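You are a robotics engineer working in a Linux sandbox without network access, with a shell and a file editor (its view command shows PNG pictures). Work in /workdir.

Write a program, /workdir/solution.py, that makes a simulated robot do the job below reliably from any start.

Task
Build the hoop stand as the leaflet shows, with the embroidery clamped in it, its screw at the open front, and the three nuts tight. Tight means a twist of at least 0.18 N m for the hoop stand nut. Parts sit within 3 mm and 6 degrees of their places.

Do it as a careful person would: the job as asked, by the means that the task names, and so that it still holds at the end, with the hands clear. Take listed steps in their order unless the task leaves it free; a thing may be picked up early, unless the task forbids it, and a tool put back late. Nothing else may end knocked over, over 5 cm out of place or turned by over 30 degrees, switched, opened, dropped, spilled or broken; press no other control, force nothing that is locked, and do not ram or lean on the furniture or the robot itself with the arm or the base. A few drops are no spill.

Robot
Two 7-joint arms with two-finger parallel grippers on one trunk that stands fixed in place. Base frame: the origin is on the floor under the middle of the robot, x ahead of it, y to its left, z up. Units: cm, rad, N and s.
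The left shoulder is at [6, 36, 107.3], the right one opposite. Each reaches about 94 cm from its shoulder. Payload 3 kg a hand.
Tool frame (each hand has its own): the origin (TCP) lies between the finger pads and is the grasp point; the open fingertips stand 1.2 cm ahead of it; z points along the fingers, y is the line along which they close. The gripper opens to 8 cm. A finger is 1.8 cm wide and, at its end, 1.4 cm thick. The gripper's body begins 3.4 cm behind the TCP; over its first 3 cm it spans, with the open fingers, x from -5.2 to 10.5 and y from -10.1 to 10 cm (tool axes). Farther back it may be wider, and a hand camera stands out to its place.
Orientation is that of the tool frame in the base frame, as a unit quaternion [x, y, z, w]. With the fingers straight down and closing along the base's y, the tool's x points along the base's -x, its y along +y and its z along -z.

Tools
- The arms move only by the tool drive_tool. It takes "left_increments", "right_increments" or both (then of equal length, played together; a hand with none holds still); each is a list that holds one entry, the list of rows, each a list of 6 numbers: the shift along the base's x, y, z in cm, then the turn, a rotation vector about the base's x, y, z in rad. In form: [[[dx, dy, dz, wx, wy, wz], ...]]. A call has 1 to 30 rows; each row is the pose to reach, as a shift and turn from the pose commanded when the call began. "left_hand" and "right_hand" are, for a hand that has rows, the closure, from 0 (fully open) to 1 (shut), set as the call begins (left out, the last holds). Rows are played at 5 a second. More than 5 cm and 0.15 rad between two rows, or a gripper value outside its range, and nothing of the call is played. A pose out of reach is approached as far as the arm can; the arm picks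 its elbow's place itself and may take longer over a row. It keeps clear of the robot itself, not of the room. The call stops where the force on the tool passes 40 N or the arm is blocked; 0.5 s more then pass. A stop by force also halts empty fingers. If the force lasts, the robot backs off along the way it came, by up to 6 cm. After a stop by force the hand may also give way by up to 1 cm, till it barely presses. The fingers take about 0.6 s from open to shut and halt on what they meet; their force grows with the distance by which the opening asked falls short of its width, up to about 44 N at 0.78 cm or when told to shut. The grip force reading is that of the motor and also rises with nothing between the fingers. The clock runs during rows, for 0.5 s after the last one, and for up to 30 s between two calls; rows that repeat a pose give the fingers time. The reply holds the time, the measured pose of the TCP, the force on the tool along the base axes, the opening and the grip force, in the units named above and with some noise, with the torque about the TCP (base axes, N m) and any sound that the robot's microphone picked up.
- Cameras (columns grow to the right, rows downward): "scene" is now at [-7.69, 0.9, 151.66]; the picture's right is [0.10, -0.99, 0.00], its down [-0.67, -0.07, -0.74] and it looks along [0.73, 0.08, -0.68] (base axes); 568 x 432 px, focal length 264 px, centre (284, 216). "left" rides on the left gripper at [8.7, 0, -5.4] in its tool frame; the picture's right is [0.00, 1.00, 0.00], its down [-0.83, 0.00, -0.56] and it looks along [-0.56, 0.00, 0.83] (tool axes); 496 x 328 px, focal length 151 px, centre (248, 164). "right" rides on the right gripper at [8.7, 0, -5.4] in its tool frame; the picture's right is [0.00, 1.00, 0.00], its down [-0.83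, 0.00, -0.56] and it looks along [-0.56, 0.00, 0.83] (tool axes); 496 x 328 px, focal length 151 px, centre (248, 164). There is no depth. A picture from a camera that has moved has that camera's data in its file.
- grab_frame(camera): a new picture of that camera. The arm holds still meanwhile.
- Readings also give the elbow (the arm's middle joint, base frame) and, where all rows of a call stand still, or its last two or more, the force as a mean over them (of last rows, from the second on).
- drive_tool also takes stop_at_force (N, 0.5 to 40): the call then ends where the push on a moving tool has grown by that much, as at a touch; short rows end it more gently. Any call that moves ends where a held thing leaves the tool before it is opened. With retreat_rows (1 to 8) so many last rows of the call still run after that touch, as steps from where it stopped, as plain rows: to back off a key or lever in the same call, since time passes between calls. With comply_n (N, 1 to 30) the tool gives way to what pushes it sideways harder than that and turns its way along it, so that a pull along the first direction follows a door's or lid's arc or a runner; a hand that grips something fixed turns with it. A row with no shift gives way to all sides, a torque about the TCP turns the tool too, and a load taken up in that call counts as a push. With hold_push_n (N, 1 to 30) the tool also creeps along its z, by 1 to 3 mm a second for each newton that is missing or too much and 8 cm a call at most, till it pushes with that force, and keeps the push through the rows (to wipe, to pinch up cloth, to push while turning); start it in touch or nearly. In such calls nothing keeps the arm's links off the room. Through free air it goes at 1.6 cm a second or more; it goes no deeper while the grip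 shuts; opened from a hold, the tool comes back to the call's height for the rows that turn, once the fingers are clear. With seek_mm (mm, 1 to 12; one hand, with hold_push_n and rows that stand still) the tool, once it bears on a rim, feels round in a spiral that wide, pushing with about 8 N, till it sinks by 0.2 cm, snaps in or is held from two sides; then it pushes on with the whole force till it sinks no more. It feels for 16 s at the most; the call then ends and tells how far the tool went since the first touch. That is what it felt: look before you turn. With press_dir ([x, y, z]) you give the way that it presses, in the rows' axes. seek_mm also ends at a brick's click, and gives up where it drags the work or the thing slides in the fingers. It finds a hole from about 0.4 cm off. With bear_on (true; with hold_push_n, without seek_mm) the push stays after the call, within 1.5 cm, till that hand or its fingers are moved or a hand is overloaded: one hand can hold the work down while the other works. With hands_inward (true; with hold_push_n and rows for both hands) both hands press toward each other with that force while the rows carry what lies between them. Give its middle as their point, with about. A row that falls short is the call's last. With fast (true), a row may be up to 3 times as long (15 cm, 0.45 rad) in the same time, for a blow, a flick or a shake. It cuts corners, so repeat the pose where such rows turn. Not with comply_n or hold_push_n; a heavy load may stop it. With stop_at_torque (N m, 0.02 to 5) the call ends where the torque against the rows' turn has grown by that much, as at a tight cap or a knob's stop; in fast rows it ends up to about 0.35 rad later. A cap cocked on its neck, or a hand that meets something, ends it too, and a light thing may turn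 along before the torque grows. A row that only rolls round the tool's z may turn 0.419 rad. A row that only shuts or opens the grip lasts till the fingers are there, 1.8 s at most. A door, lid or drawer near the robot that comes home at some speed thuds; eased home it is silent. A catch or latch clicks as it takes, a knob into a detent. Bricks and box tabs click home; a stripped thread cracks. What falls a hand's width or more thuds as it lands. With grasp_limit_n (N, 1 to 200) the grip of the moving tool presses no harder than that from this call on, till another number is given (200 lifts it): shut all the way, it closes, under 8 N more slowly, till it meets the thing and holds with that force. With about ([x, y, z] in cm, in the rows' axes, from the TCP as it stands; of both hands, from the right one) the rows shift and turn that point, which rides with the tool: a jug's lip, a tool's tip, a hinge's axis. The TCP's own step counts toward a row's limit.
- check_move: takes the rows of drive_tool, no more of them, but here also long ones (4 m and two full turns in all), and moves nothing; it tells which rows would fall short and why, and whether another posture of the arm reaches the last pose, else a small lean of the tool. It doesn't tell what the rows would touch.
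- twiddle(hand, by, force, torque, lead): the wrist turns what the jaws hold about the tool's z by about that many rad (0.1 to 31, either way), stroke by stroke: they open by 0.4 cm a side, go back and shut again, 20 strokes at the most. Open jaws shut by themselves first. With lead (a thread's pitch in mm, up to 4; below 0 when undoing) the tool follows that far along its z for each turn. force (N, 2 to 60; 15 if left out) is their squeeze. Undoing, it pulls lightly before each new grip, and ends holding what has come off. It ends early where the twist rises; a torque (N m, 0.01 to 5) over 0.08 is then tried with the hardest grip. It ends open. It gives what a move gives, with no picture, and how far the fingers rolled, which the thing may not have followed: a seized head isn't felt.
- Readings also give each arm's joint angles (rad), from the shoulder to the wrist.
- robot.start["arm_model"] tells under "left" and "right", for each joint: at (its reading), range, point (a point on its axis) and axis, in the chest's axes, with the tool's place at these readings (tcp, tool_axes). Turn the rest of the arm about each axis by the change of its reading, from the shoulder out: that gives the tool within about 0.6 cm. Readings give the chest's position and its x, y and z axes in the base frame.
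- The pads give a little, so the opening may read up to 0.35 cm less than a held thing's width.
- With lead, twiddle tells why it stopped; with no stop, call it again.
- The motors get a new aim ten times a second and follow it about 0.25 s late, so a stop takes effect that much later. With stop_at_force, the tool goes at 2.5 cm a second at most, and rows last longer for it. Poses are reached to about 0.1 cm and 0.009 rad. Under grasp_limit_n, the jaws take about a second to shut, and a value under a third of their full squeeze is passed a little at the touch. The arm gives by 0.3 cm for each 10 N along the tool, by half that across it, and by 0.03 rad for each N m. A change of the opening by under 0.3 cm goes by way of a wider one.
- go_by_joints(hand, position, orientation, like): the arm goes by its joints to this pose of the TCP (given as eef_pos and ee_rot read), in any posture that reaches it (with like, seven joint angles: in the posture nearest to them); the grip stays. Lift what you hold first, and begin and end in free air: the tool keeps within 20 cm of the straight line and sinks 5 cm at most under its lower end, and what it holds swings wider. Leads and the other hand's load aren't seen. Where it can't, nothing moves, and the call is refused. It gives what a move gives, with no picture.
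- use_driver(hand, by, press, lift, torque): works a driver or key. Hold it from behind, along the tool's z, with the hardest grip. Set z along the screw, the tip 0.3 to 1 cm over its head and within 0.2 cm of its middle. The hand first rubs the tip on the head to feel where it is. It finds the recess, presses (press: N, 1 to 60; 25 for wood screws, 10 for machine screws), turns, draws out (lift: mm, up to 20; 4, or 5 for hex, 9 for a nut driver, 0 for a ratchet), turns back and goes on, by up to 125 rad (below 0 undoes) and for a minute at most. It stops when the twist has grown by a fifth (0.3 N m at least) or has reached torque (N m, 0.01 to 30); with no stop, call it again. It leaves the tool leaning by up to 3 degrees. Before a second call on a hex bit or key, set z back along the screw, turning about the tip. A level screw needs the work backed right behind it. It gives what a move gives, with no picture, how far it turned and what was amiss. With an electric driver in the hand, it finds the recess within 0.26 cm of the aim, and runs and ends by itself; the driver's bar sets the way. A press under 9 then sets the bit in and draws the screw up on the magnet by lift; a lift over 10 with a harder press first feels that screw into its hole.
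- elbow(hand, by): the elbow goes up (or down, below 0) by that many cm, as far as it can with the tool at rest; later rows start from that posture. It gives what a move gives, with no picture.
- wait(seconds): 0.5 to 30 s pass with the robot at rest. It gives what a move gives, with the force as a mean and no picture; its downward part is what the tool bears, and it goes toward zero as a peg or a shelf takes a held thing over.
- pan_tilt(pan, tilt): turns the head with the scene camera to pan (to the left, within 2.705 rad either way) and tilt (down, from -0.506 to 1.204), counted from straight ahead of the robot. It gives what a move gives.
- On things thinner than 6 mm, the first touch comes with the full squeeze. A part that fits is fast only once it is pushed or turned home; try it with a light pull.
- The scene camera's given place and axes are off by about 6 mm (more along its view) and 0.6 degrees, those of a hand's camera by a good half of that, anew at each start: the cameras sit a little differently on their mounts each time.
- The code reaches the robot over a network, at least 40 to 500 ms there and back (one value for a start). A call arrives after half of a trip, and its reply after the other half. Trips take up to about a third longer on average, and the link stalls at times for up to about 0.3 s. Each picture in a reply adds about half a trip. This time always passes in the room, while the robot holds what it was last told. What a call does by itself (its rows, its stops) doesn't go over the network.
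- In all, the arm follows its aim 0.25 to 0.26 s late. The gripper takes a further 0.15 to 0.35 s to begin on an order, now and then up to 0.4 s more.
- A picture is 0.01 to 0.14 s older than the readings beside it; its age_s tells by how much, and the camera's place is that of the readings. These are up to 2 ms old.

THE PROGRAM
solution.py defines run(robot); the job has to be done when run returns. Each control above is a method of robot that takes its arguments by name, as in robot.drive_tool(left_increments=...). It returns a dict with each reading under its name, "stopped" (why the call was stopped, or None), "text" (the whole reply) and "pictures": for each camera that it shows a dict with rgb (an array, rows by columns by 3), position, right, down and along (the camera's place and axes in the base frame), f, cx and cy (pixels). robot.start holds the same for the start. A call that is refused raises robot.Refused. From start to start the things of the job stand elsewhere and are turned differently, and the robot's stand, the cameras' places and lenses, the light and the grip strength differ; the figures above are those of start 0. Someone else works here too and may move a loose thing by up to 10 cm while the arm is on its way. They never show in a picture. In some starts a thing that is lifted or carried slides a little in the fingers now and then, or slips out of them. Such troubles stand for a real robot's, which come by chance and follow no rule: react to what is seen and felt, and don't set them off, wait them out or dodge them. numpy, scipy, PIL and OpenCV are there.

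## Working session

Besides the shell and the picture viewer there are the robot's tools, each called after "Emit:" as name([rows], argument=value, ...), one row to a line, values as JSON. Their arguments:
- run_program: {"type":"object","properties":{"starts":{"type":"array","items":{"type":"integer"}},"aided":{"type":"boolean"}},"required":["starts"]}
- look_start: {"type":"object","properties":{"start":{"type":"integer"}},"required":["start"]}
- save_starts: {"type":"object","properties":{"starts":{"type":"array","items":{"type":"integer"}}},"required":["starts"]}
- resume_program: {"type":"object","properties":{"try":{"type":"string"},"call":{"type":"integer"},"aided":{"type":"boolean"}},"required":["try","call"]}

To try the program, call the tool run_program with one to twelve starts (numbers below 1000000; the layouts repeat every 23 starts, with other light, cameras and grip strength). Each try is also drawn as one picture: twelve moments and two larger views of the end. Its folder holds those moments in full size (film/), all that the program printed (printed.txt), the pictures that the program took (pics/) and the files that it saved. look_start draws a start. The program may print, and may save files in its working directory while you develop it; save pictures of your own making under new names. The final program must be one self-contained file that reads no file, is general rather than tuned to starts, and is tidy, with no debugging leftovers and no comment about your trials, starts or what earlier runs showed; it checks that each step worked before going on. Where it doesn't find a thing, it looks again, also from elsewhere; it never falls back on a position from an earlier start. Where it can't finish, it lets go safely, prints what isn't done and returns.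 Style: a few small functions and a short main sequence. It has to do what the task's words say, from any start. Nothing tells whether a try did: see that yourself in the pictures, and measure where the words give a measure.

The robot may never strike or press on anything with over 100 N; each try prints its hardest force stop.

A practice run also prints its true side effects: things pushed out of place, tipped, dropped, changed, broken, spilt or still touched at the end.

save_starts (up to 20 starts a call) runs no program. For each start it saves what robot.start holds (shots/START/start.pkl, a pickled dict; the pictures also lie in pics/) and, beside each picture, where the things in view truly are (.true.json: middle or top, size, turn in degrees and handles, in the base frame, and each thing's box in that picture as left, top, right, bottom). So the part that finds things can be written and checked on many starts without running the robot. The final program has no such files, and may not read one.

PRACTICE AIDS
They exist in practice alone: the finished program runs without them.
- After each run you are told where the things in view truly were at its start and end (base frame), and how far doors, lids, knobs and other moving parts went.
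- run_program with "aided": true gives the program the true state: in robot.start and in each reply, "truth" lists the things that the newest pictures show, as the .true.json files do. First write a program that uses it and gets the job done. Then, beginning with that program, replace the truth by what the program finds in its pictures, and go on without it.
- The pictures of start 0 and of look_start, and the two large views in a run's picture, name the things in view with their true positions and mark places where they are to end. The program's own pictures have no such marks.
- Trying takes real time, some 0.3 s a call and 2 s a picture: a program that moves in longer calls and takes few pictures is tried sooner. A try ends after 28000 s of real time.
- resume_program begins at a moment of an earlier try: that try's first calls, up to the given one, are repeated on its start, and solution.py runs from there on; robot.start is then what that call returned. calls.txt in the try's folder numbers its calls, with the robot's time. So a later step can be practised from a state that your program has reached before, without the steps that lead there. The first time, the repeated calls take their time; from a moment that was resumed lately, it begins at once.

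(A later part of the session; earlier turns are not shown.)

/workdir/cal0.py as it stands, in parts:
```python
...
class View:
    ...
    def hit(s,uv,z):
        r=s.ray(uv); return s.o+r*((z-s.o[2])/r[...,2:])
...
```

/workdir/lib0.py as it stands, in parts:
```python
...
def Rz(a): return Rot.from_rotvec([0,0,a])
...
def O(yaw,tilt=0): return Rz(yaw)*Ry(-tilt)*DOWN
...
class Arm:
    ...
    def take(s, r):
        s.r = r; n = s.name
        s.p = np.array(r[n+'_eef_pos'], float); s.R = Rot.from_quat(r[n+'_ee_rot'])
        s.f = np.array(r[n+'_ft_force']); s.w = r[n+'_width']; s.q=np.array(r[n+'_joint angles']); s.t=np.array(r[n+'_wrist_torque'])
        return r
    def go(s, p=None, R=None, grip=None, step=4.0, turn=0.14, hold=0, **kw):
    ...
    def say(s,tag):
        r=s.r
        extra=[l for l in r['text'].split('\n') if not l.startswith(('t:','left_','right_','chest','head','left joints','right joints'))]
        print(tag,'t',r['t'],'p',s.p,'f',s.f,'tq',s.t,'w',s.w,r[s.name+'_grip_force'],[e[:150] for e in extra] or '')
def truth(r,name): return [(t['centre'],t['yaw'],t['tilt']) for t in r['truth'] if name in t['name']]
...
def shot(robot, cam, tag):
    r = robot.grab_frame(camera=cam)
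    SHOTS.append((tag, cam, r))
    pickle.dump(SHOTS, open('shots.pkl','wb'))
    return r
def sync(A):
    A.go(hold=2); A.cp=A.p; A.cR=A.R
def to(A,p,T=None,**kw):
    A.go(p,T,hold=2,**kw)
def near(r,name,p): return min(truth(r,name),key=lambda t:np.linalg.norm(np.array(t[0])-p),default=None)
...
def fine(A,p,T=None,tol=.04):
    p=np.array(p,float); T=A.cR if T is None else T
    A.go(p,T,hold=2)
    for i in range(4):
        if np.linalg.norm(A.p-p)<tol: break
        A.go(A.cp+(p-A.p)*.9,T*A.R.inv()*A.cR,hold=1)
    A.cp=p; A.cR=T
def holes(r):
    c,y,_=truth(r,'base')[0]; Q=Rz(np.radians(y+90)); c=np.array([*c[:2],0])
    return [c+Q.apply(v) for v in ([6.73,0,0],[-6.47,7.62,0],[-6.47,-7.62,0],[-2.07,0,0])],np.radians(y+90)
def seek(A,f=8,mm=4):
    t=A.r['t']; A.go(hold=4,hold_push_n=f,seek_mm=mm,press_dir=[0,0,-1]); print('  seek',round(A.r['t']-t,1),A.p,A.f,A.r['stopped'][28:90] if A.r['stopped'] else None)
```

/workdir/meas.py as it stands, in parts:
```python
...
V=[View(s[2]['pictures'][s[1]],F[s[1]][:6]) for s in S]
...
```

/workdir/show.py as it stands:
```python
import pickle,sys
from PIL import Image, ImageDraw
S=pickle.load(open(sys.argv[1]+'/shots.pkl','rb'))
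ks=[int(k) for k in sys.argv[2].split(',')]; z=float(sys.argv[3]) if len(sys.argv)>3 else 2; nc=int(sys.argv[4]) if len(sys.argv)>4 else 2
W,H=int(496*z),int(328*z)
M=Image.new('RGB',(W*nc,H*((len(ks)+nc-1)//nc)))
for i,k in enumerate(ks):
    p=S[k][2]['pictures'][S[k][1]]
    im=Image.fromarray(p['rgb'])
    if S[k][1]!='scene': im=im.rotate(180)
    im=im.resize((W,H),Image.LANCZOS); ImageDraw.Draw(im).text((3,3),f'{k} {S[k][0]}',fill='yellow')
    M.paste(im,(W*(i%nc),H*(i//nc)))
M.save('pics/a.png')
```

View /workdir/runs/010_start5/film.png

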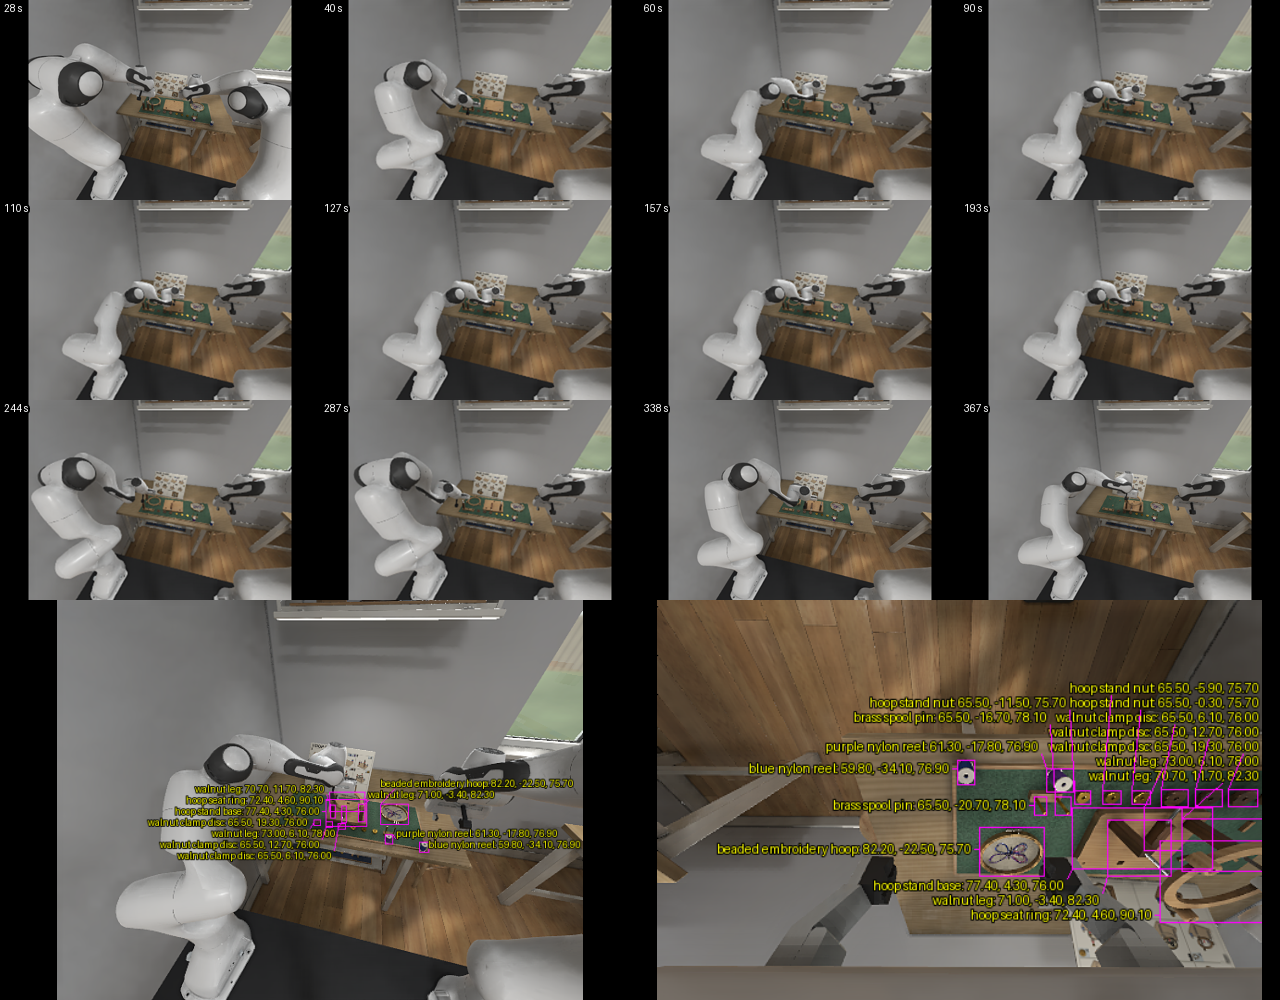

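```bash
cd /workdir; sed -n '86,145p' runs/010_start5/calls.txt | tr '\n' ';'; ls runs/010_start5/film; python3 -c "
import pickle
for tag,cam,r in pickle.load(open('runs/010_start5/shots.pkl','rb')): print(tag,[(t['centre'],t['tilt']) for t in r['truth'] if 'leg' in t['name']])"
```

```text
86 198.2 s drive_tool;87 200.4 s drive_tool;88 217.8 s drive_tool;89 220.0 s drive_tool;90 221.4 s drive_tool;91 222.7 s drive_tool;92 224.1 s drive_tool;93 227.1 s drive_tool;94 228.6 s drive_tool;95 229.8 s drive_tool;96 231.0 s drive_tool;97 232.2 s drive_tool;98 233.4 s drive_tool;99 233.7 s grab_frame;100 235.4 s drive_tool;101 236.6 s drive_tool;102 237.8 s drive_tool;103 238.9 s drive_tool;104 240.3 s drive_tool;105 241.9 s drive_tool;106 243.8 s drive_tool;107 246.9 s drive_tool;108 248.8 s drive_tool;109 250.0 s drive_tool;110 251.2 s drive_tool;111 252.4 s drive_tool;112 253.6 s drive_tool;113 271.8 s drive_tool;114 272.0 s grab_frame;115 274.7 s drive_tool;116 276.1 s drive_tool;117 277.5 s drive_tool;118 279.8 s drive_tool;119 281.0 s drive_tool;120 282.3 s drive_tool;121 283.6 s drive_tool;122 284.0 s grab_frame;123 287.3 s drive_tool;124 288.9 s drive_tool;125 290.1 s drive_tool;126 292.2 s drive_tool;127 293.4 s drive_tool;128 294.5 s drive_tool;129 294.8 s grab_frame;130 297.0 s drive_tool;131 299.4 s drive_tool;132 301.6 s drive_tool;133 303.7 s drive_tool;134 304.9 s drive_tool;135 306.2 s drive_tool;136 307.6 s drive_tool;137 309.6 s drive_tool;138 312.1 s drive_tool;139 314.1 s drive_tool;140 315.3 s drive_tool;141 316.6 s drive_tool;142 317.8 s drive_tool;143 319.0 s drive_tool;144 325.3 s drive_tool;145 325.6 s grab_frame;00_28s.png
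01_40s.png
02_60s.png
03_90s.png
04_110s.png
05_127s.png
06_157s.png
07_193s.png
08_244s.png
09_287s.png
10_338s.png
11_367s.png
pre [([65.5, 36.0, 81.6], 0), ([65.5, 31.0, 81.6], 0), ([72.9, 6.4, 78.0], 90)]
in [([65.5, 36.0, 81.6], 0), ([70.9, -3.3, 82.4], 2), ([73.0, 6.1, 78.0], 90)]
after [([65.5, 36.0, 81.6], 0), ([71.0, -3.4, 82.3], 0), ([73.0, 6.1, 78.0], 90)]
pre [([65.5, 36.0, 81.6], 0), ([71.0, -3.4, 82.3], 0), ([73.0, 6.1, 78.0], 90)]
in [([70.7, 11.7, 82.3], 1), ([71.0, -3.4, 82.3], 0), ([73.0, 6.1, 78.0], 90)]
after [([70.7, 11.7, 82.3], 0), ([71.0, -3.4, 82.3], 0), ([73.0, 6.1, 78.0], 90)]
legs [([70.7, 11.7, 82.3], 0), ([71.0, -3.4, 82.3], 0), ([73.0, 6.1, 78.0], 90)]
pre ring [([70.7, 11.7, 82.3], 0), ([71.0, -3.4, 82.3], 0), ([73.0, 6.1, 78.0], 90)]
held ring [([70.7, 11.7, 82.3], 0), ([71.0, -3.4, 82.3], 0), ([73.0, 6.1, 78.0], 90)]
over ring [([70.7, 11.7, 82.3], 0), ([71.0, -3.4, 82.3], 0), ([73.0, 6.1, 78.0], 90)]
down ring [([70.7, 11.7, 82.3], 0), ([71.0, -3.4, 82.3], 0), ([73.0, 6.1, 78.0], 90)]
```

```bash
cd /workdir; python3 -c "
from meas import *
for u,v in [(155,500),(310,205),(600,502),(820,131)]:
    print(V[0].hit(np.array([495.5-u/1.948,327.5-v/1.948]),74))
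"
cat > ex7.py <<'E'
def run(robot):
    L, R = Arm(robot,'left'), Arm(robot,'right'); sync(L); sync(R)
    for y,k,T in [(26,0,O(-.25,.45)),(31,2,O(-.2,0)),(36,1,O(0,0))]:
        to(L,[65.5,y,95],T,grip=.6); H,a=holes(shot(robot,'left','pre'))
        fine(L,[65.5,y,86],T); print(L.q,L.r['left_elbow']); L.go(grip=1); L.say('grip'); L.go(L.cp+[0,0,2],step=.5); to(L,[65.5,y,90]); print(near(shot(robot,'left','held'),'leg',L.p),L.p)
        h=H[k]
        to(L,h+[0,0,90]); fine(L,h+[0,0,88.3],Rz(a)*T); print(near(shot(robot,'left','over'),'leg',L.p),L.p); seek(L); print(near(L.r,'leg',L.p),truth(L.r,'base'),L.q,L.r['left_elbow'])
        if L.p[2]>87: return
        L.go(grip=.6); L.go(L.cp+[0,0,7]);sync(L); print(near(shot(robot,'left','after'),'leg',L.p))
    r=shot(robot,'scene','legs'); print(truth(r,'leg')); H,a=holes(r); C=np.mean([t[0] for t in truth(r,'leg')],0)*[1,1,0]; print(H,a,C)
    T=O(0)
    to(L,[80.4,35.05,95],T,grip=.5); fine(L,[80.4,35.05,80],T); print(truth(shot(robot,'left','pre ring'),'ring'))
    fine(L,[80.4,35.05,77.15],T); L.go(grip=1); L.say('grip'); L.go(L.cp+[0,0,2],step=.5); to(L,[80.4,35.05,93]); t=truth(shot(robot,'left','held ring'),'ring')[0]; print(t,L.p)
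    ya=np.radians(t[1]+90); off=Rz(-ya).apply(L.p-t[0])*[1,1,0]+[.93,0,0]; print(off)
    g=C+Rz(a).apply(off)
    to(L,g+[0,0,93],O(a-ya)); fine(L,g+[0,0,91],O(a-ya)); print(truth(shot(robot,'left','over ring'),'ring'),L.p)
    L.go(g+[0,0,86],step=.2,stop_at_force=3); L.say('down'); print(truth(shot(robot,'left','down ring'),'ring'),truth(L.r,'leg'))
    if L.p[2]>88: return
    L.go(grip=.5); L.go(L.cp+[0,0,8]); sync(L); print(truth(shot(robot,'left','after ring'),'ring'),truth(L.r,'leg'))
    to(L,[55,32,102],O(0))
    T=O(0)
    to(R,[82.8,-29.72,90],T,grip=.6); fine(R,[82.8,-29.72,80],T); print(truth(shot(robot,'right','pre hoop'),'embro'))
    fine(R,[82.8,-29.72,76.6],T); R.say('at'); R.go(grip=1); R.say('grip'); R.go(R.cp+[0,0,2],step=.5); to(R,[80,-29.72,93]); t=truth(shot(robot,'right','held hoop'),'embro')[0]; print(t,R.p)
    ya=np.radians(t[1]+90); off=Rz(-ya).apply(R.p-t[0])*[1,1,0]+[-.6,0,0]; print(off)
    g=C+Rz(a).apply(off)
    to(R,g+[0,0,93],O(a-ya)); fine(R,g+[0,0,89.8],O(a-ya)); print(truth(shot(robot,'right','over hoop'),'embro'),R.p)
    R.go(g+[0,0,87],step=.2,stop_at_force=3); R.say('down'); print(truth(shot(robot,'right','down hoop'),'embro'))
    R.go(grip=.6); R.go(R.cp+[0,0,8]); sync(R); print(truth(shot(robot,'right','after hoop'),'embro'),truth(R.r,'leg'),truth(R.r,'base'))
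    to(R,[50,-42,100],O(0))
E
cat lib0.py ex7.py > solution.py
```

```text
[55.36818426 64.54915705 74.        ]
[104.50471488  64.97935846  74.        ]
[55.07583672 19.52864333 74.        ]
[135.33450726 -54.75496862  74.        ]
```

Emit:
resume_program(try="007_start5", call=17, aided=true)

```text
start 5: the program ran to its end; ended at 258 s after 128 calls; force stops 0; side effects: none; picture: runs/011_start5/film.png
truly, at the start (base frame, cm): hoop stand base middle [83.7, 2.5, 76.0], turned -90.0 degrees; walnut leg middle [65.5, 36.0, 81.6], turned -90.0 degrees; walnut leg middle [65.5, 31.0, 81.6], turned -90.0 degrees; walnut leg middle [65.5, 26.0, 81.6], turned -90.0 degrees; hoop seat ring middle [81.5, 28.0, 77.0], turned -90.0 degrees; beaded embroidery hoop middle [82.2, -22.5, 75.7], turned -90.0 degrees; walnut clamp disc middle [65.5, 19.3, 76.0], turned -90.0 degrees; walnut clamp disc middle [65.5, 12.7, 76.0], turned -90.0 degrees; walnut clamp disc middle [65.5, 6.1, 76.0], turned -90.0 degrees; brass spool pin middle [65.5, -16.7, 78.1], turned -90.0 degrees; purple nylon reel middle [61.3, -17.8, 76.9], turned 74.0 degrees; brass spool pin middle [65.5, -20.7, 78.1], turned -90.0 degrees; blue nylon reel middle [59.8, -34.1, 76.9], turned -27.0 degrees; hoop stand nut middle [65.5, -0.3, 75.7], turned -90.0 degrees; hoop stand nut middle [65.5, -5.9, 75.7], turned -90.0 degrees; hoop stand nut middle [65.5, -11.5, 75.7], turned -90.0 degrees
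truly, at the end (base frame, cm): hoop stand base middle [77.5, 4.1, 76.0], turned -90.0 degrees; walnut leg middle [71.0, 11.7, 82.3], turned -87.0 degrees; walnut leg middle [71.0, -3.5, 82.3], turned -88.0 degrees; walnut leg middle [84.2, 4.1, 82.3], turned -89.0 degrees; hoop seat ring middle [76.3, 4.1, 86.2], turned -90.0 degrees; beaded embroidery hoop middle [74.9, 4.0, 86.6], turned -90.0 degrees; walnut clamp disc middle [65.5, 19.3, 76.0], turned -90.0 degrees; walnut clamp disc middle [65.5, 12.7, 76.0], turned -90.0 degrees; walnut clamp disc middle [65.5, 6.1, 76.0], turned -90.0 degrees; brass spool pin middle [65.5, -16.7, 78.1], turned -90.0 degrees; purple nylon reel middle [61.3, -17.8, 76.9], turned 74.0 degrees; brass spool pin middle [65.5, -20.7, 78.1], turned -90.0 degrees; blue nylon reel middle [59.8, -34.1, 76.9], turned -28.0 degrees; hoop stand nut middle [65.5, -0.3, 75.7], turned -90.0 degrees; hoop stand nut middle [65.5, -5.9, 75.7], turned -90.0 degrees; hoop stand nut middle [65.5, -11.5, 75.7], turned -90.0 degrees
, 83.9], -90.0, 0) [70.98 -3.52 88.33]
  seek 18.6 [70.99 -3.53 86.64] [0.8 0.  7.1] None
([71.0, -3.5, 82.3], -87.0, 0) [([77.5, 4.1, 76.0], -90.0, 0)] [ 0.52   0.913  0.04   1.201 -0.038  1.023  0.347] [31.89, 20.73, 120.07]
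([71.0, -3.5, 82.3], -87.0, 0)
[ 0.094  0.443 -0.094  2.053  0.072  0.649 -0.045] [26.85, 34.84, 132.56]
grip t 134.8 p [65.5  35.96 86.02] f [-0.2  0.5  0.5] tq [ 0.    0.01 -0.01] w 0.48 38.0 
([65.5, 36.0, 85.6], -90.0, 0) [65.51 36.03 90.04]
([71.0, 11.8, 84.0], -90.0, 0) [71.   11.82 88.36]
  seek 18.8 [71.05 11.7  86.61] [-0.5 -0.9  7.3] None
([71.0, 11.7, 82.3], -86.0, 0) [([77.5, 4.1, 76.0], -90.0, 0)] [ 0.367  0.684 -0.012  1.611  0.009  0.843  0.367] [30.61, 26.69, 126.37]
([71.0, 11.7, 82.3], -87.0, 0)
[([71.0, 11.7, 82.3], -87.0, 0), ([71.0, -3.5, 82.3], -87.0, 0), ([84.2, 4.1, 82.3], -89.0, 0)]
[array([84.23,  4.1 ,  0.  ]), array([71.03, 11.72,  0.  ]), array([71.03, -3.52,  0.  ]), array([75.43,  4.1 ,  0.  ])] 0.0 [75.4  4.1  0. ]
[([81.5, 28.0, 77.0], -90.0, 0)]
grip t 188.3 p [80.41 34.99 77.13] f [ 0.4 -0.5 -0.8] tq [0.   0.05 0.  ] w 1.66 38.4 
([81.4, 27.9, 92.7], -90.0, 0) [80.32 34.97 92.91]
[-0.15  7.07  0.  ]
[([76.2, 4.0, 90.9], -91.0, 1)] [75.2  11.17 91.06]
down t 207.6 p [75.2  11.24 86.37] f [-0.5  0.4  0.1] tq [0.06 0.06 0.02] w 1.68 38.1 ["stopped in row 25 (left hand): the force on the tool changed by as much as was asked; the commanded pose now lies on the row's line, as far along as t"]
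[([76.2, 4.1, 86.2], -91.0, 0)] [([71.0, 11.7, 82.3], -87.0, 0), ([70.8, -3.5, 82.4], -88.0, 2), ([84.1, 4.0, 82.3], -89.0, 1)]
[([76.3, 4.1, 86.2], -90.0, 0)] [([71.0, 11.7, 82.3], -87.0, 0), ([71.0, -3.5, 82.3], -88.0, 0), ([84.2, 4.1, 82.3], -89.0, 0)]
[([82.2, -22.5, 75.7], -90.0, 0)]
at t 231.0 p [ 82.85 -29.66  76.64] f [-0.4 -0.8  0.6] tq [0.   0.   0.02] w 3.2 0.0 
grip t 232.6 p [ 82.84 -29.65  76.61] f [ 0.1  0.2 -0.4] tq [-0.02 -0.01  0.01] w 0.69 38.5 
([79.5, -22.6, 92.0], -90.0, 0) [ 80.11 -29.86  93.  ]
[ 0.01 -7.26  0.  ]
[([74.8, 3.9, 88.8], -90.0, 1)] [75.4  -3.31 89.8 ]
down t 249.2 p [75.52 -3.24 87.52] f [-0.1 -0.5  0.8] tq [-0.03 -0.03  0.01] w 0.69 38.0 ["stopped in row 13 (right hand): the force on the tool changed by as much as was asked; the commanded pose now lies on the row's line, as far along as "]
[([74.9, 4.0, 86.6], -90.0, 0)]
[([74.9, 4.0, 86.6], -90.0, 0)] [([71.0, 11.7, 82.3], -87.0, 0), ([71.0, -3.5, 82.3], -88.0, 0), ([84.2, 4.1, 82.3], -89.0, 0)] [([77.5, 4.1, 76.0], -90.0, 0)]
```

```bash
cd /workdir; head -c 2300 runs/011*/printed.txt; tail -1 runs/011*/calls.txt
```

```text
[ 0.056  0.426  0.115  2.306  0.065 -0.035 -0.169] [26.54, 33.8, 132.7]
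grip t 39.5 p [65.53 25.99 86.  ] f [-0.5  0.9 -0.3] tq [ 0.03  0.   -0.02] w 0.51 38.3 
([65.6, 26.1, 85.6], -90.0, 0) [65.58 26.03 89.96]
([84.1, 4.1, 83.9], -90.0, 0) [84.15  4.12 88.3 ]
  seek 18.8 [84.17  4.08 86.61] [2.4 0.  7. ] None
([84.2, 4.1, 82.3], -89.0, 0) [([77.5, 4.1, 76.0], -90.0, 0)] [ 0.436  1.026 -0.065  1.159 -0.031  0.503  0.194] [34.55, 23.25, 116.51]
([84.2, 4.1, 82.3], -89.0, 0)
[ 0.148  0.443 -0.065  2.049  0.042  0.646 -0.141] [26.99, 33.14, 132.23]
grip t 87.2 p [65.47 30.92 86.08] f [-0.2  0.3  0.2] tq [ 0.01  0.04 -0.01] w 0.48 38.6 
([65.6, 31.0, 85.5], -90.0, 0) [65.6  30.95 89.93]
([71.0, -3.5, 83.9], -90.0, 0) [70.98 -3.52 88.33]
  seek 18.6 [70.99 -3.53 86.64] [0.8 0.  7.1] None
([71.0, -3.5, 82.3], -87.0, 0) [([77.5, 4.1, 76.0], -90.0, 0)] [ 0.52   0.913  0.04   1.201 -0.038  1.023  0.347] [31.89, 20.73, 120.07]
([71.0, -3.5, 82.3], -87.0, 0)
[ 0.094  0.443 -0.094  2.053  0.072  0.649 -0.045] [26.85, 34.84, 132.56]
grip t 134.8 p [65.5  35.96 86.02] f [-0.2  0.5  0.5] tq [ 0.    0.01 -0.01] w 0.48 38.0 
([65.5, 36.0, 85.6], -90.0, 0) [65.51 36.03 90.04]
([71.0, 11.8, 84.0], -90.0, 0) [71.   11.82 88.36]
  seek 18.8 [71.05 11.7  86.61] [-0.5 -0.9  7.3] None
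([71.0, 11.7, 82.3], -86.0, 0) [([77.5, 4.1, 76.0], -90.0, 0)] [ 0.367  0.684 -0.012  1.611  0.009  0.843  0.367] [30.61, 26.69, 126.37]
([71.0, 11.7, 82.3], -87.0, 0)
[([71.0, 11.7, 82.3], -87.0, 0), ([71.0, -3.5, 82.3], -87.0, 0), ([84.2, 4.1, 82.3], -89.0, 0)]
[array([84.23,  4.1 ,  0.  ]), array([71.03, 11.72,  0.  ]), array([71.03, -3.52,  0.  ]), array([75.43,  4.1 ,  0.  ])] 0.0 [75.4  4.1  0. ]
[([81.5, 28.0, 77.0], -90.0, 0)]
grip t 188.3 p [80.41 34.99 77.13] f [ 0.4 -0.5 -0.8] tq [0.   0.05 0.  ] w 1.66 38.4 
([81.4, 27.9, 92.7], -90.0, 0) [80.32 34.97 92.91]
[-0.15  7.07  0.  ]
[([76.2, 4.0, 90.9], -91.0, 1)] [75.2  11.17 91.06]
down t 207.6 p [75.2  11.24 86.37] f [-0.5  0.4  0.1] tq [0.06 0.06 0.02] w 1.68 38.1 ["stopped in row 25 (left hand): the force on the tool changed by as much as was asked; the commanded pose now lies on the row's line, as far along as t"]
[([76.2, 4.1, 86.2], -91.0, 0)] [([71.0, 11.7, 82.3], -87.0, 0), ([70.8, -3.5, 82.4], -88.0, 2), ([84.1, 4.0, 82.3], -89.0, 1)]145 257.8 s drive_tool
```

```bash
cd /workdir; cat > ex8.py <<'E'
def get(A,p,T,open_,name):
    p=np.array(p,float); z=T.apply([0,0,1])
    to(A,p+z*(p[2]-94)/-z[2],T,grip=1-open_/8); to(A,p-3*z); fine(A,p,T); A.go(grip=1); A.say('grip'); A.go(p+[0,0,1.5],step=.5); to(A,p+z*(p[2]-94)/-z[2]); print(near(shot(A.robot,A.name,'held '+name),name,A.p),A.p)
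def run(robot):
    L, R = Arm(robot,'left'), Arm(robot,'right'); sync(L); sync(R)
    H,a=holes(shot(robot,'left','pre'))
    for y,k in [(19.3,0),(12.7,1),(6.1,2)]:
        T=O(-.3,.4); h=H[k]
        get(L,[65.5,y,77.05],T,5.2,'disc')
        to(L,h+[0,0,94]); fine(L,h+[0,0,91],T); print(near(shot(robot,'left','over'),'disc',L.p),L.p)
        L.go(h+[0,0,88.2],step=.2,stop_at_force=3); print('down',L.p,near(L.r,'disc',L.p))
        L.go(grip=.4); L.go(L.cp+[0,0,5]); sync(L); print(near(shot(robot,'left','after'),'disc',L.p))
    to(L,[55,32,102],O(0))
    T=O(0); h=H[2]
    get(R,[65.5,-11.5,76.5],T,4.5,'nut')
    to(R,h+[0,0,94]); fine(R,h+[0,0,91],T); print(near(shot(robot,'right','over'),'nut',R.p),R.p)
    R.go(h+[0,0,89.2],step=.1,stop_at_force=3); print('down',R.p,near(R.r,'nut',R.p))
    R.go(hold=5,hold_push_n=5); R.say('push'); print(near(R.r,'nut',R.p))
    for i in range(10):
        r=R.take(robot.twiddle(hand='right',by=6.28,force=15,torque=.25,lead=.8)); R.say('tw'); print('  ',near(R.r,'nut',R.p),near(R.r,'leg',R.p),truth(R.r,'base'))
        if r['stopped']: print(r['stopped'])
        if 'twist' in r['text']: print(r['text'][-500:]); break
    R.cp=R.p;R.cR=R.R; R.go(R.cp+[0,0,4]); sync(R); print(near(shot(robot,'right','after'),'nut',R.p))
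E
cat lib0.py ex8.py > solution.py
```

```text
(no output)
```

Emit:
resume_program(try="011_start5", call=145, aided=true)

```text
start 5: the program ran to its end; ended at 408 s after 97 calls; force stops 2, the hardest at 53 N; side effects: none; picture: runs/012_start5/film.png
truly, at the start (base frame, cm): hoop stand base middle [83.7, 2.5, 76.0], turned -90.0 degrees; walnut leg middle [65.5, 36.0, 81.6], turned -90.0 degrees; walnut leg middle [65.5, 31.0, 81.6], turned -90.0 degrees; walnut leg middle [65.5, 26.0, 81.6], turned -90.0 degrees; hoop seat ring middle [81.5, 28.0, 77.0], turned -90.0 degrees; beaded embroidery hoop middle [82.2, -22.5, 75.7], turned -90.0 degrees; walnut clamp disc middle [65.5, 19.3, 76.0], turned -90.0 degrees; walnut clamp disc middle [65.5, 12.7, 76.0], turned -90.0 degrees; walnut clamp disc middle [65.5, 6.1, 76.0], turned -90.0 degrees; brass spool pin middle [65.5, -16.7, 78.1], turned -90.0 degrees; purple nylon reel middle [61.3, -17.8, 76.9], turned 74.0 degrees; brass spool pin middle [65.5, -20.7, 78.1], turned -90.0 degrees; blue nylon reel middle [59.8, -34.1, 76.9], turned -27.0 degrees; hoop stand nut middle [65.5, -0.3, 75.7], turned -90.0 degrees; hoop stand nut middle [65.5, -5.9, 75.7], turned -90.0 degrees; hoop stand nut middle [65.5, -11.5, 75.7], turned -90.0 degrees
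truly, at the end (base frame, cm): hoop stand base middle [77.5, 4.1, 76.0], turned -90.0 degrees; walnut leg middle [71.0, 11.7, 82.3], turned -90.0 degrees; walnut leg middle [71.0, -3.5, 82.3], turned -90.0 degrees; walnut leg middle [84.2, 4.1, 82.3], turned -90.0 degrees; hoop seat ring middle [76.5, 4.1, 86.2], turned -90.0 degrees; beaded embroidery hoop middle [75.1, 3.7, 86.6], turned -89.0 degrees; walnut clamp disc middle [84.2, 4.1, 87.8], turned -91.0 degrees; walnut clamp disc middle [71.1, 11.7, 87.8], turned -89.0 degrees; walnut clamp disc middle [71.1, -3.5, 87.8], turned -90.0 degrees; brass spool pin middle [65.5, -16.7, 78.1], turned -90.0 degrees; purple nylon reel middle [61.3, -17.8, 76.9], turned 74.0 degrees; brass spool pin middle [65.5, -20.7, 78.1], turned -90.0 degrees; blue nylon reel middle [59.8, -34.1, 76.9], turned -28.0 degrees; hoop stand nut middle [65.5, -0.3, 75.7], turned -90.0 degrees; hoop stand nut middle [65.5, -5.9, 75.7], turned -90.0 degrees; hoop stand nut middle [69.7, -17.5, 75.7], turned -85.0 degrees
[77.5, 4.1, 76.0], -90.0, 0)]
the jaws are shut, and hold nothing
tw t 391.3 p [71.05 -3.46 90.19] f [ 0.4 -0.3  0.2] tq [ 0.    0.   -0.02] w 0.0 29.7 ['stops so far: 2, the hardest at 53 N', 'fingers rolled: 0.0', 'strokes: 0', 'stopped: the jaws are shut, and hold nothing']
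   ([71.1, -3.5, 87.8], -90.0, 0) ([71.0, -3.5, 82.3], -90.0, 0) [([77.5, 4.1, 76.0], -90.0, 0)]
the jaws are shut, and hold nothing
tw t 393.7 p [71.05 -3.46 90.19] f [-0.2 -0.1 -0.3] tq [ 0.03  0.   -0.01] w 0.0 29.6 ['stops so far: 2, the hardest at 53 N', 'fingers rolled: 0.0', 'strokes: 0', 'stopped: the jaws are shut, and hold nothing']
   ([71.1, -3.5, 87.8], -90.0, 0) ([71.0, -3.5, 82.3], -90.0, 0) [([77.5, 4.1, 76.0], -90.0, 0)]
the jaws are shut, and hold nothing
tw t 396.0 p [71.05 -3.46 90.19] f [0.4 0.1 0.8] tq [-0.01  0.02  0.01] w 0.0 29.5 ['stops so far: 2, the hardest at 53 N', 'fingers rolled: 0.0', 'strokes: 0', 'stopped: the jaws are shut, and hold nothing']
   ([71.1, -3.5, 87.8], -90.0, 0) ([71.0, -3.5, 82.3], -90.0, 0) [([77.5, 4.1, 76.0], -90.0, 0)]
the jaws are shut, and hold nothing
tw t 398.2 p [71.05 -3.46 90.19] f [0.3 0.1 0.1] tq [-0.01 -0.02  0.  ] w 0.0 29.8 ['stops so far: 2, the hardest at 53 N', 'fingers rolled: 0.0', 'strokes: 0', 'stopped: the jaws are shut, and hold nothing']
   ([71.1, -3.5, 87.8], -90.0, 0) ([71.0, -3.5, 82.3], -90.0, 0) [([77.5, 4.1, 76.0], -90.0, 0)]
the jaws are shut, and hold nothing
tw t 400.5 p [71.05 -3.46 90.19] f [ 0.2 -0.6  0. ] tq [ 0.02  0.   -0.02] w 0.0 29.6 ['stops so far: 2, the hardest at 53 N', 'fingers rolled: 0.0', 'strokes: 0', 'stopped: the jaws are shut, and hold nothing']
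   ([71.1, -3.5, 87.8], -90.0, 0) ([71.0, -3.5, 82.3], -90.0, 0) [([77.5, 4.1, 76.0], -90.0, 0)]
the jaws are shut, and hold nothing
tw t 402.7 p [71.05 -3.46 90.19] f [0.7 0.3 0.8] tq [ 0.02  0.01 -0.02] w 0.0 29.8 ['stops so far: 2, the hardest at 53 N', 'fingers rolled: 0.0', 'strokes: 0', 'stopped: the jaws are shut, and hold nothing']
   ([71.1, -3.5, 87.8], -90.0, 0) ([71.0, -3.5, 82.3], -90.0, 0) [([77.5, 4.1, 76.0], -90.0, 0)]
the jaws are shut, and hold nothing
tw t 405.0 p [71.05 -3.46 90.19] f [ 0.6  0.5 -0.5] tq [0.   0.03 0.04] w 0.0 29.6 ['stops so far: 2, the hardest at 53 N', 'fingers rolled: 0.0', 'strokes: 0', 'stopped: the jaws are shut, and hold nothing']
   ([71.1, -3.5, 87.8], -90.0, 0) ([71.0, -3.5, 82.3], -90.0, 0) [([77.5, 4.1, 76.0], -90.0, 0)]
the jaws are shut, and hold nothing
([71.1, -3.5, 87.8], -90.0, 0)
```

```bash
cd /workdir; head -27 runs/012*/printed.txt | cut -c1-330; sed -n '146,$p' runs/012*/calls.txt | grep -v drive | tr '\n' ';' | cut -c1-500;  python3 show.py runs/012_start5 1,2,3,9,10,11 1.3 3
```

```text
grip t 273.2 p [65.54 19.37 77.08] f [ 0.5  0.4 -0.1] tq [-0.02  0.01 -0.01] w 3.42 37.7 
([58.7, 21.4, 93.1], -91.0, 3) [58.67 21.37 94.03]
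([84.3, 4.1, 90.1], -91.0, 3) [84.24  4.12 91.  ]
down [84.23  4.13 88.77] ([84.3, 4.1, 87.8], -91.0, 3)
([84.3, 4.2, 87.8], -91.0, 0)
grip t 305.9 p [65.52 12.69 77.09] f [-0.2  0.1  1.1] tq [ 0.05  0.01 -0.02] w 3.43 37.5 
([58.6, 14.7, 92.6], -92.0, 1) [58.6  14.68 94.  ]
([71.0, 11.7, 89.6], -92.0, 1) [71.02 11.73 91.03]
down [71.02 11.64 89.18] ([71.0, 11.6, 87.8], -92.0, 1)
([71.0, 11.6, 87.8], -92.0, 0)
grip t 330.8 p [65.52  6.12 77.02] f [-0.8 -0.1 -0.3] tq [ 0.05 -0.05  0.02] w 3.42 37.8 
([58.7, 8.6, 93.0], -90.0, 1) [58.68  8.66 93.96]
([71.0, -3.5, 90.1], -90.0, 1) [71.05 -3.52 90.99]
down [71.16 -3.56 88.79] ([71.1, -3.6, 87.8], -90.0, 1)
([71.1, -3.5, 87.8], -91.0, 0)
grip t 365.2 p [ 65.77 -11.28  77.68] f [ 0.6 -0.6 20.3] tq [-1.14  0.07 -0.03] w 0.0 29.5 ['stops so far: 2, the hardest at 53 N']
([71.1, -3.5, 87.8], -91.0, 0) [ 65.24 -11.4   92.72]
([71.1, -3.5, 87.8], -91.0, 0) [71.03 -3.47 91.07]
down [71.09 -3.48 90.19] ([71.1, -3.5, 87.8], -90.0, 0)
push t 382.0 p [71.09 -3.45 90.18] f [ 0.1 -0.4  4. ] tq [-0.04 -0.01  0.03] w 0.0 29.8 ['stops so far: 2, the hardest at 53 N']
([71.1, -3.5, 87.8], -90.0, 0)
tw t 384.3 p [71.04 -3.47 90.19] f [-0.3 -0.7  0.8] tq [0.   0.01 0.02] w 0.0 29.6 ['stops so far: 2, the hardest at 53 N', 'fingers rolled: 0.0', 'strokes: 0', 'stopped: the jaws are shut, and hold nothing']
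   ([71.1, -3.5, 87.8], -90.0, 0) ([71.0, -3.5, 82.3], -90.0, 0) [([77.5, 4.1, 76.0], -90.0, 0)]
the jaws are shut, and hold nothing
tw t 386.6 p [71.05 -3.46 90.19] f [-0.1 -0.5 -0.4] tq [0.02 0.02 0.01] w 0.0 29.7 ['stops so far: 2, the hardest at 53 N', 'fingers rolled: 0.0', 'strokes: 0', 'stopped: the jaws are shut, and hold nothing']
   ([71.1, -3.5, 87.8], -90.0, 0) ([71.0, -3.5, 82.3], -90.0, 0) [([77.5, 4.1, 76.0], -90.0, 0)]
the jaws are shut, and hold nothing
148 260.8 s grab_frame;159 277.0 s grab_frame;165 285.4 s grab_frame;170 293.1 s grab_frame;181 309.7 s grab_frame;185 314.6 s grab_frame;190 322.2 s grab_frame;198 334.6 s grab_frame;203 341.0 s grab_frame;208 349.0 s grab_frame;220 368.5 s grab_frame;227 376.8 s grab_frame;230 384.3 s twiddle;231 386.6 s twiddle;232 389.0 s twiddle;233 391.3 s twiddle;234 393.7 s twiddle;235 396.0 s twiddle;236 398.2 s twiddle;237 400.5 s twiddle;238 402.7 s twiddle;239 405.0 s twiddle;242 407.6 s grab_frame;
```

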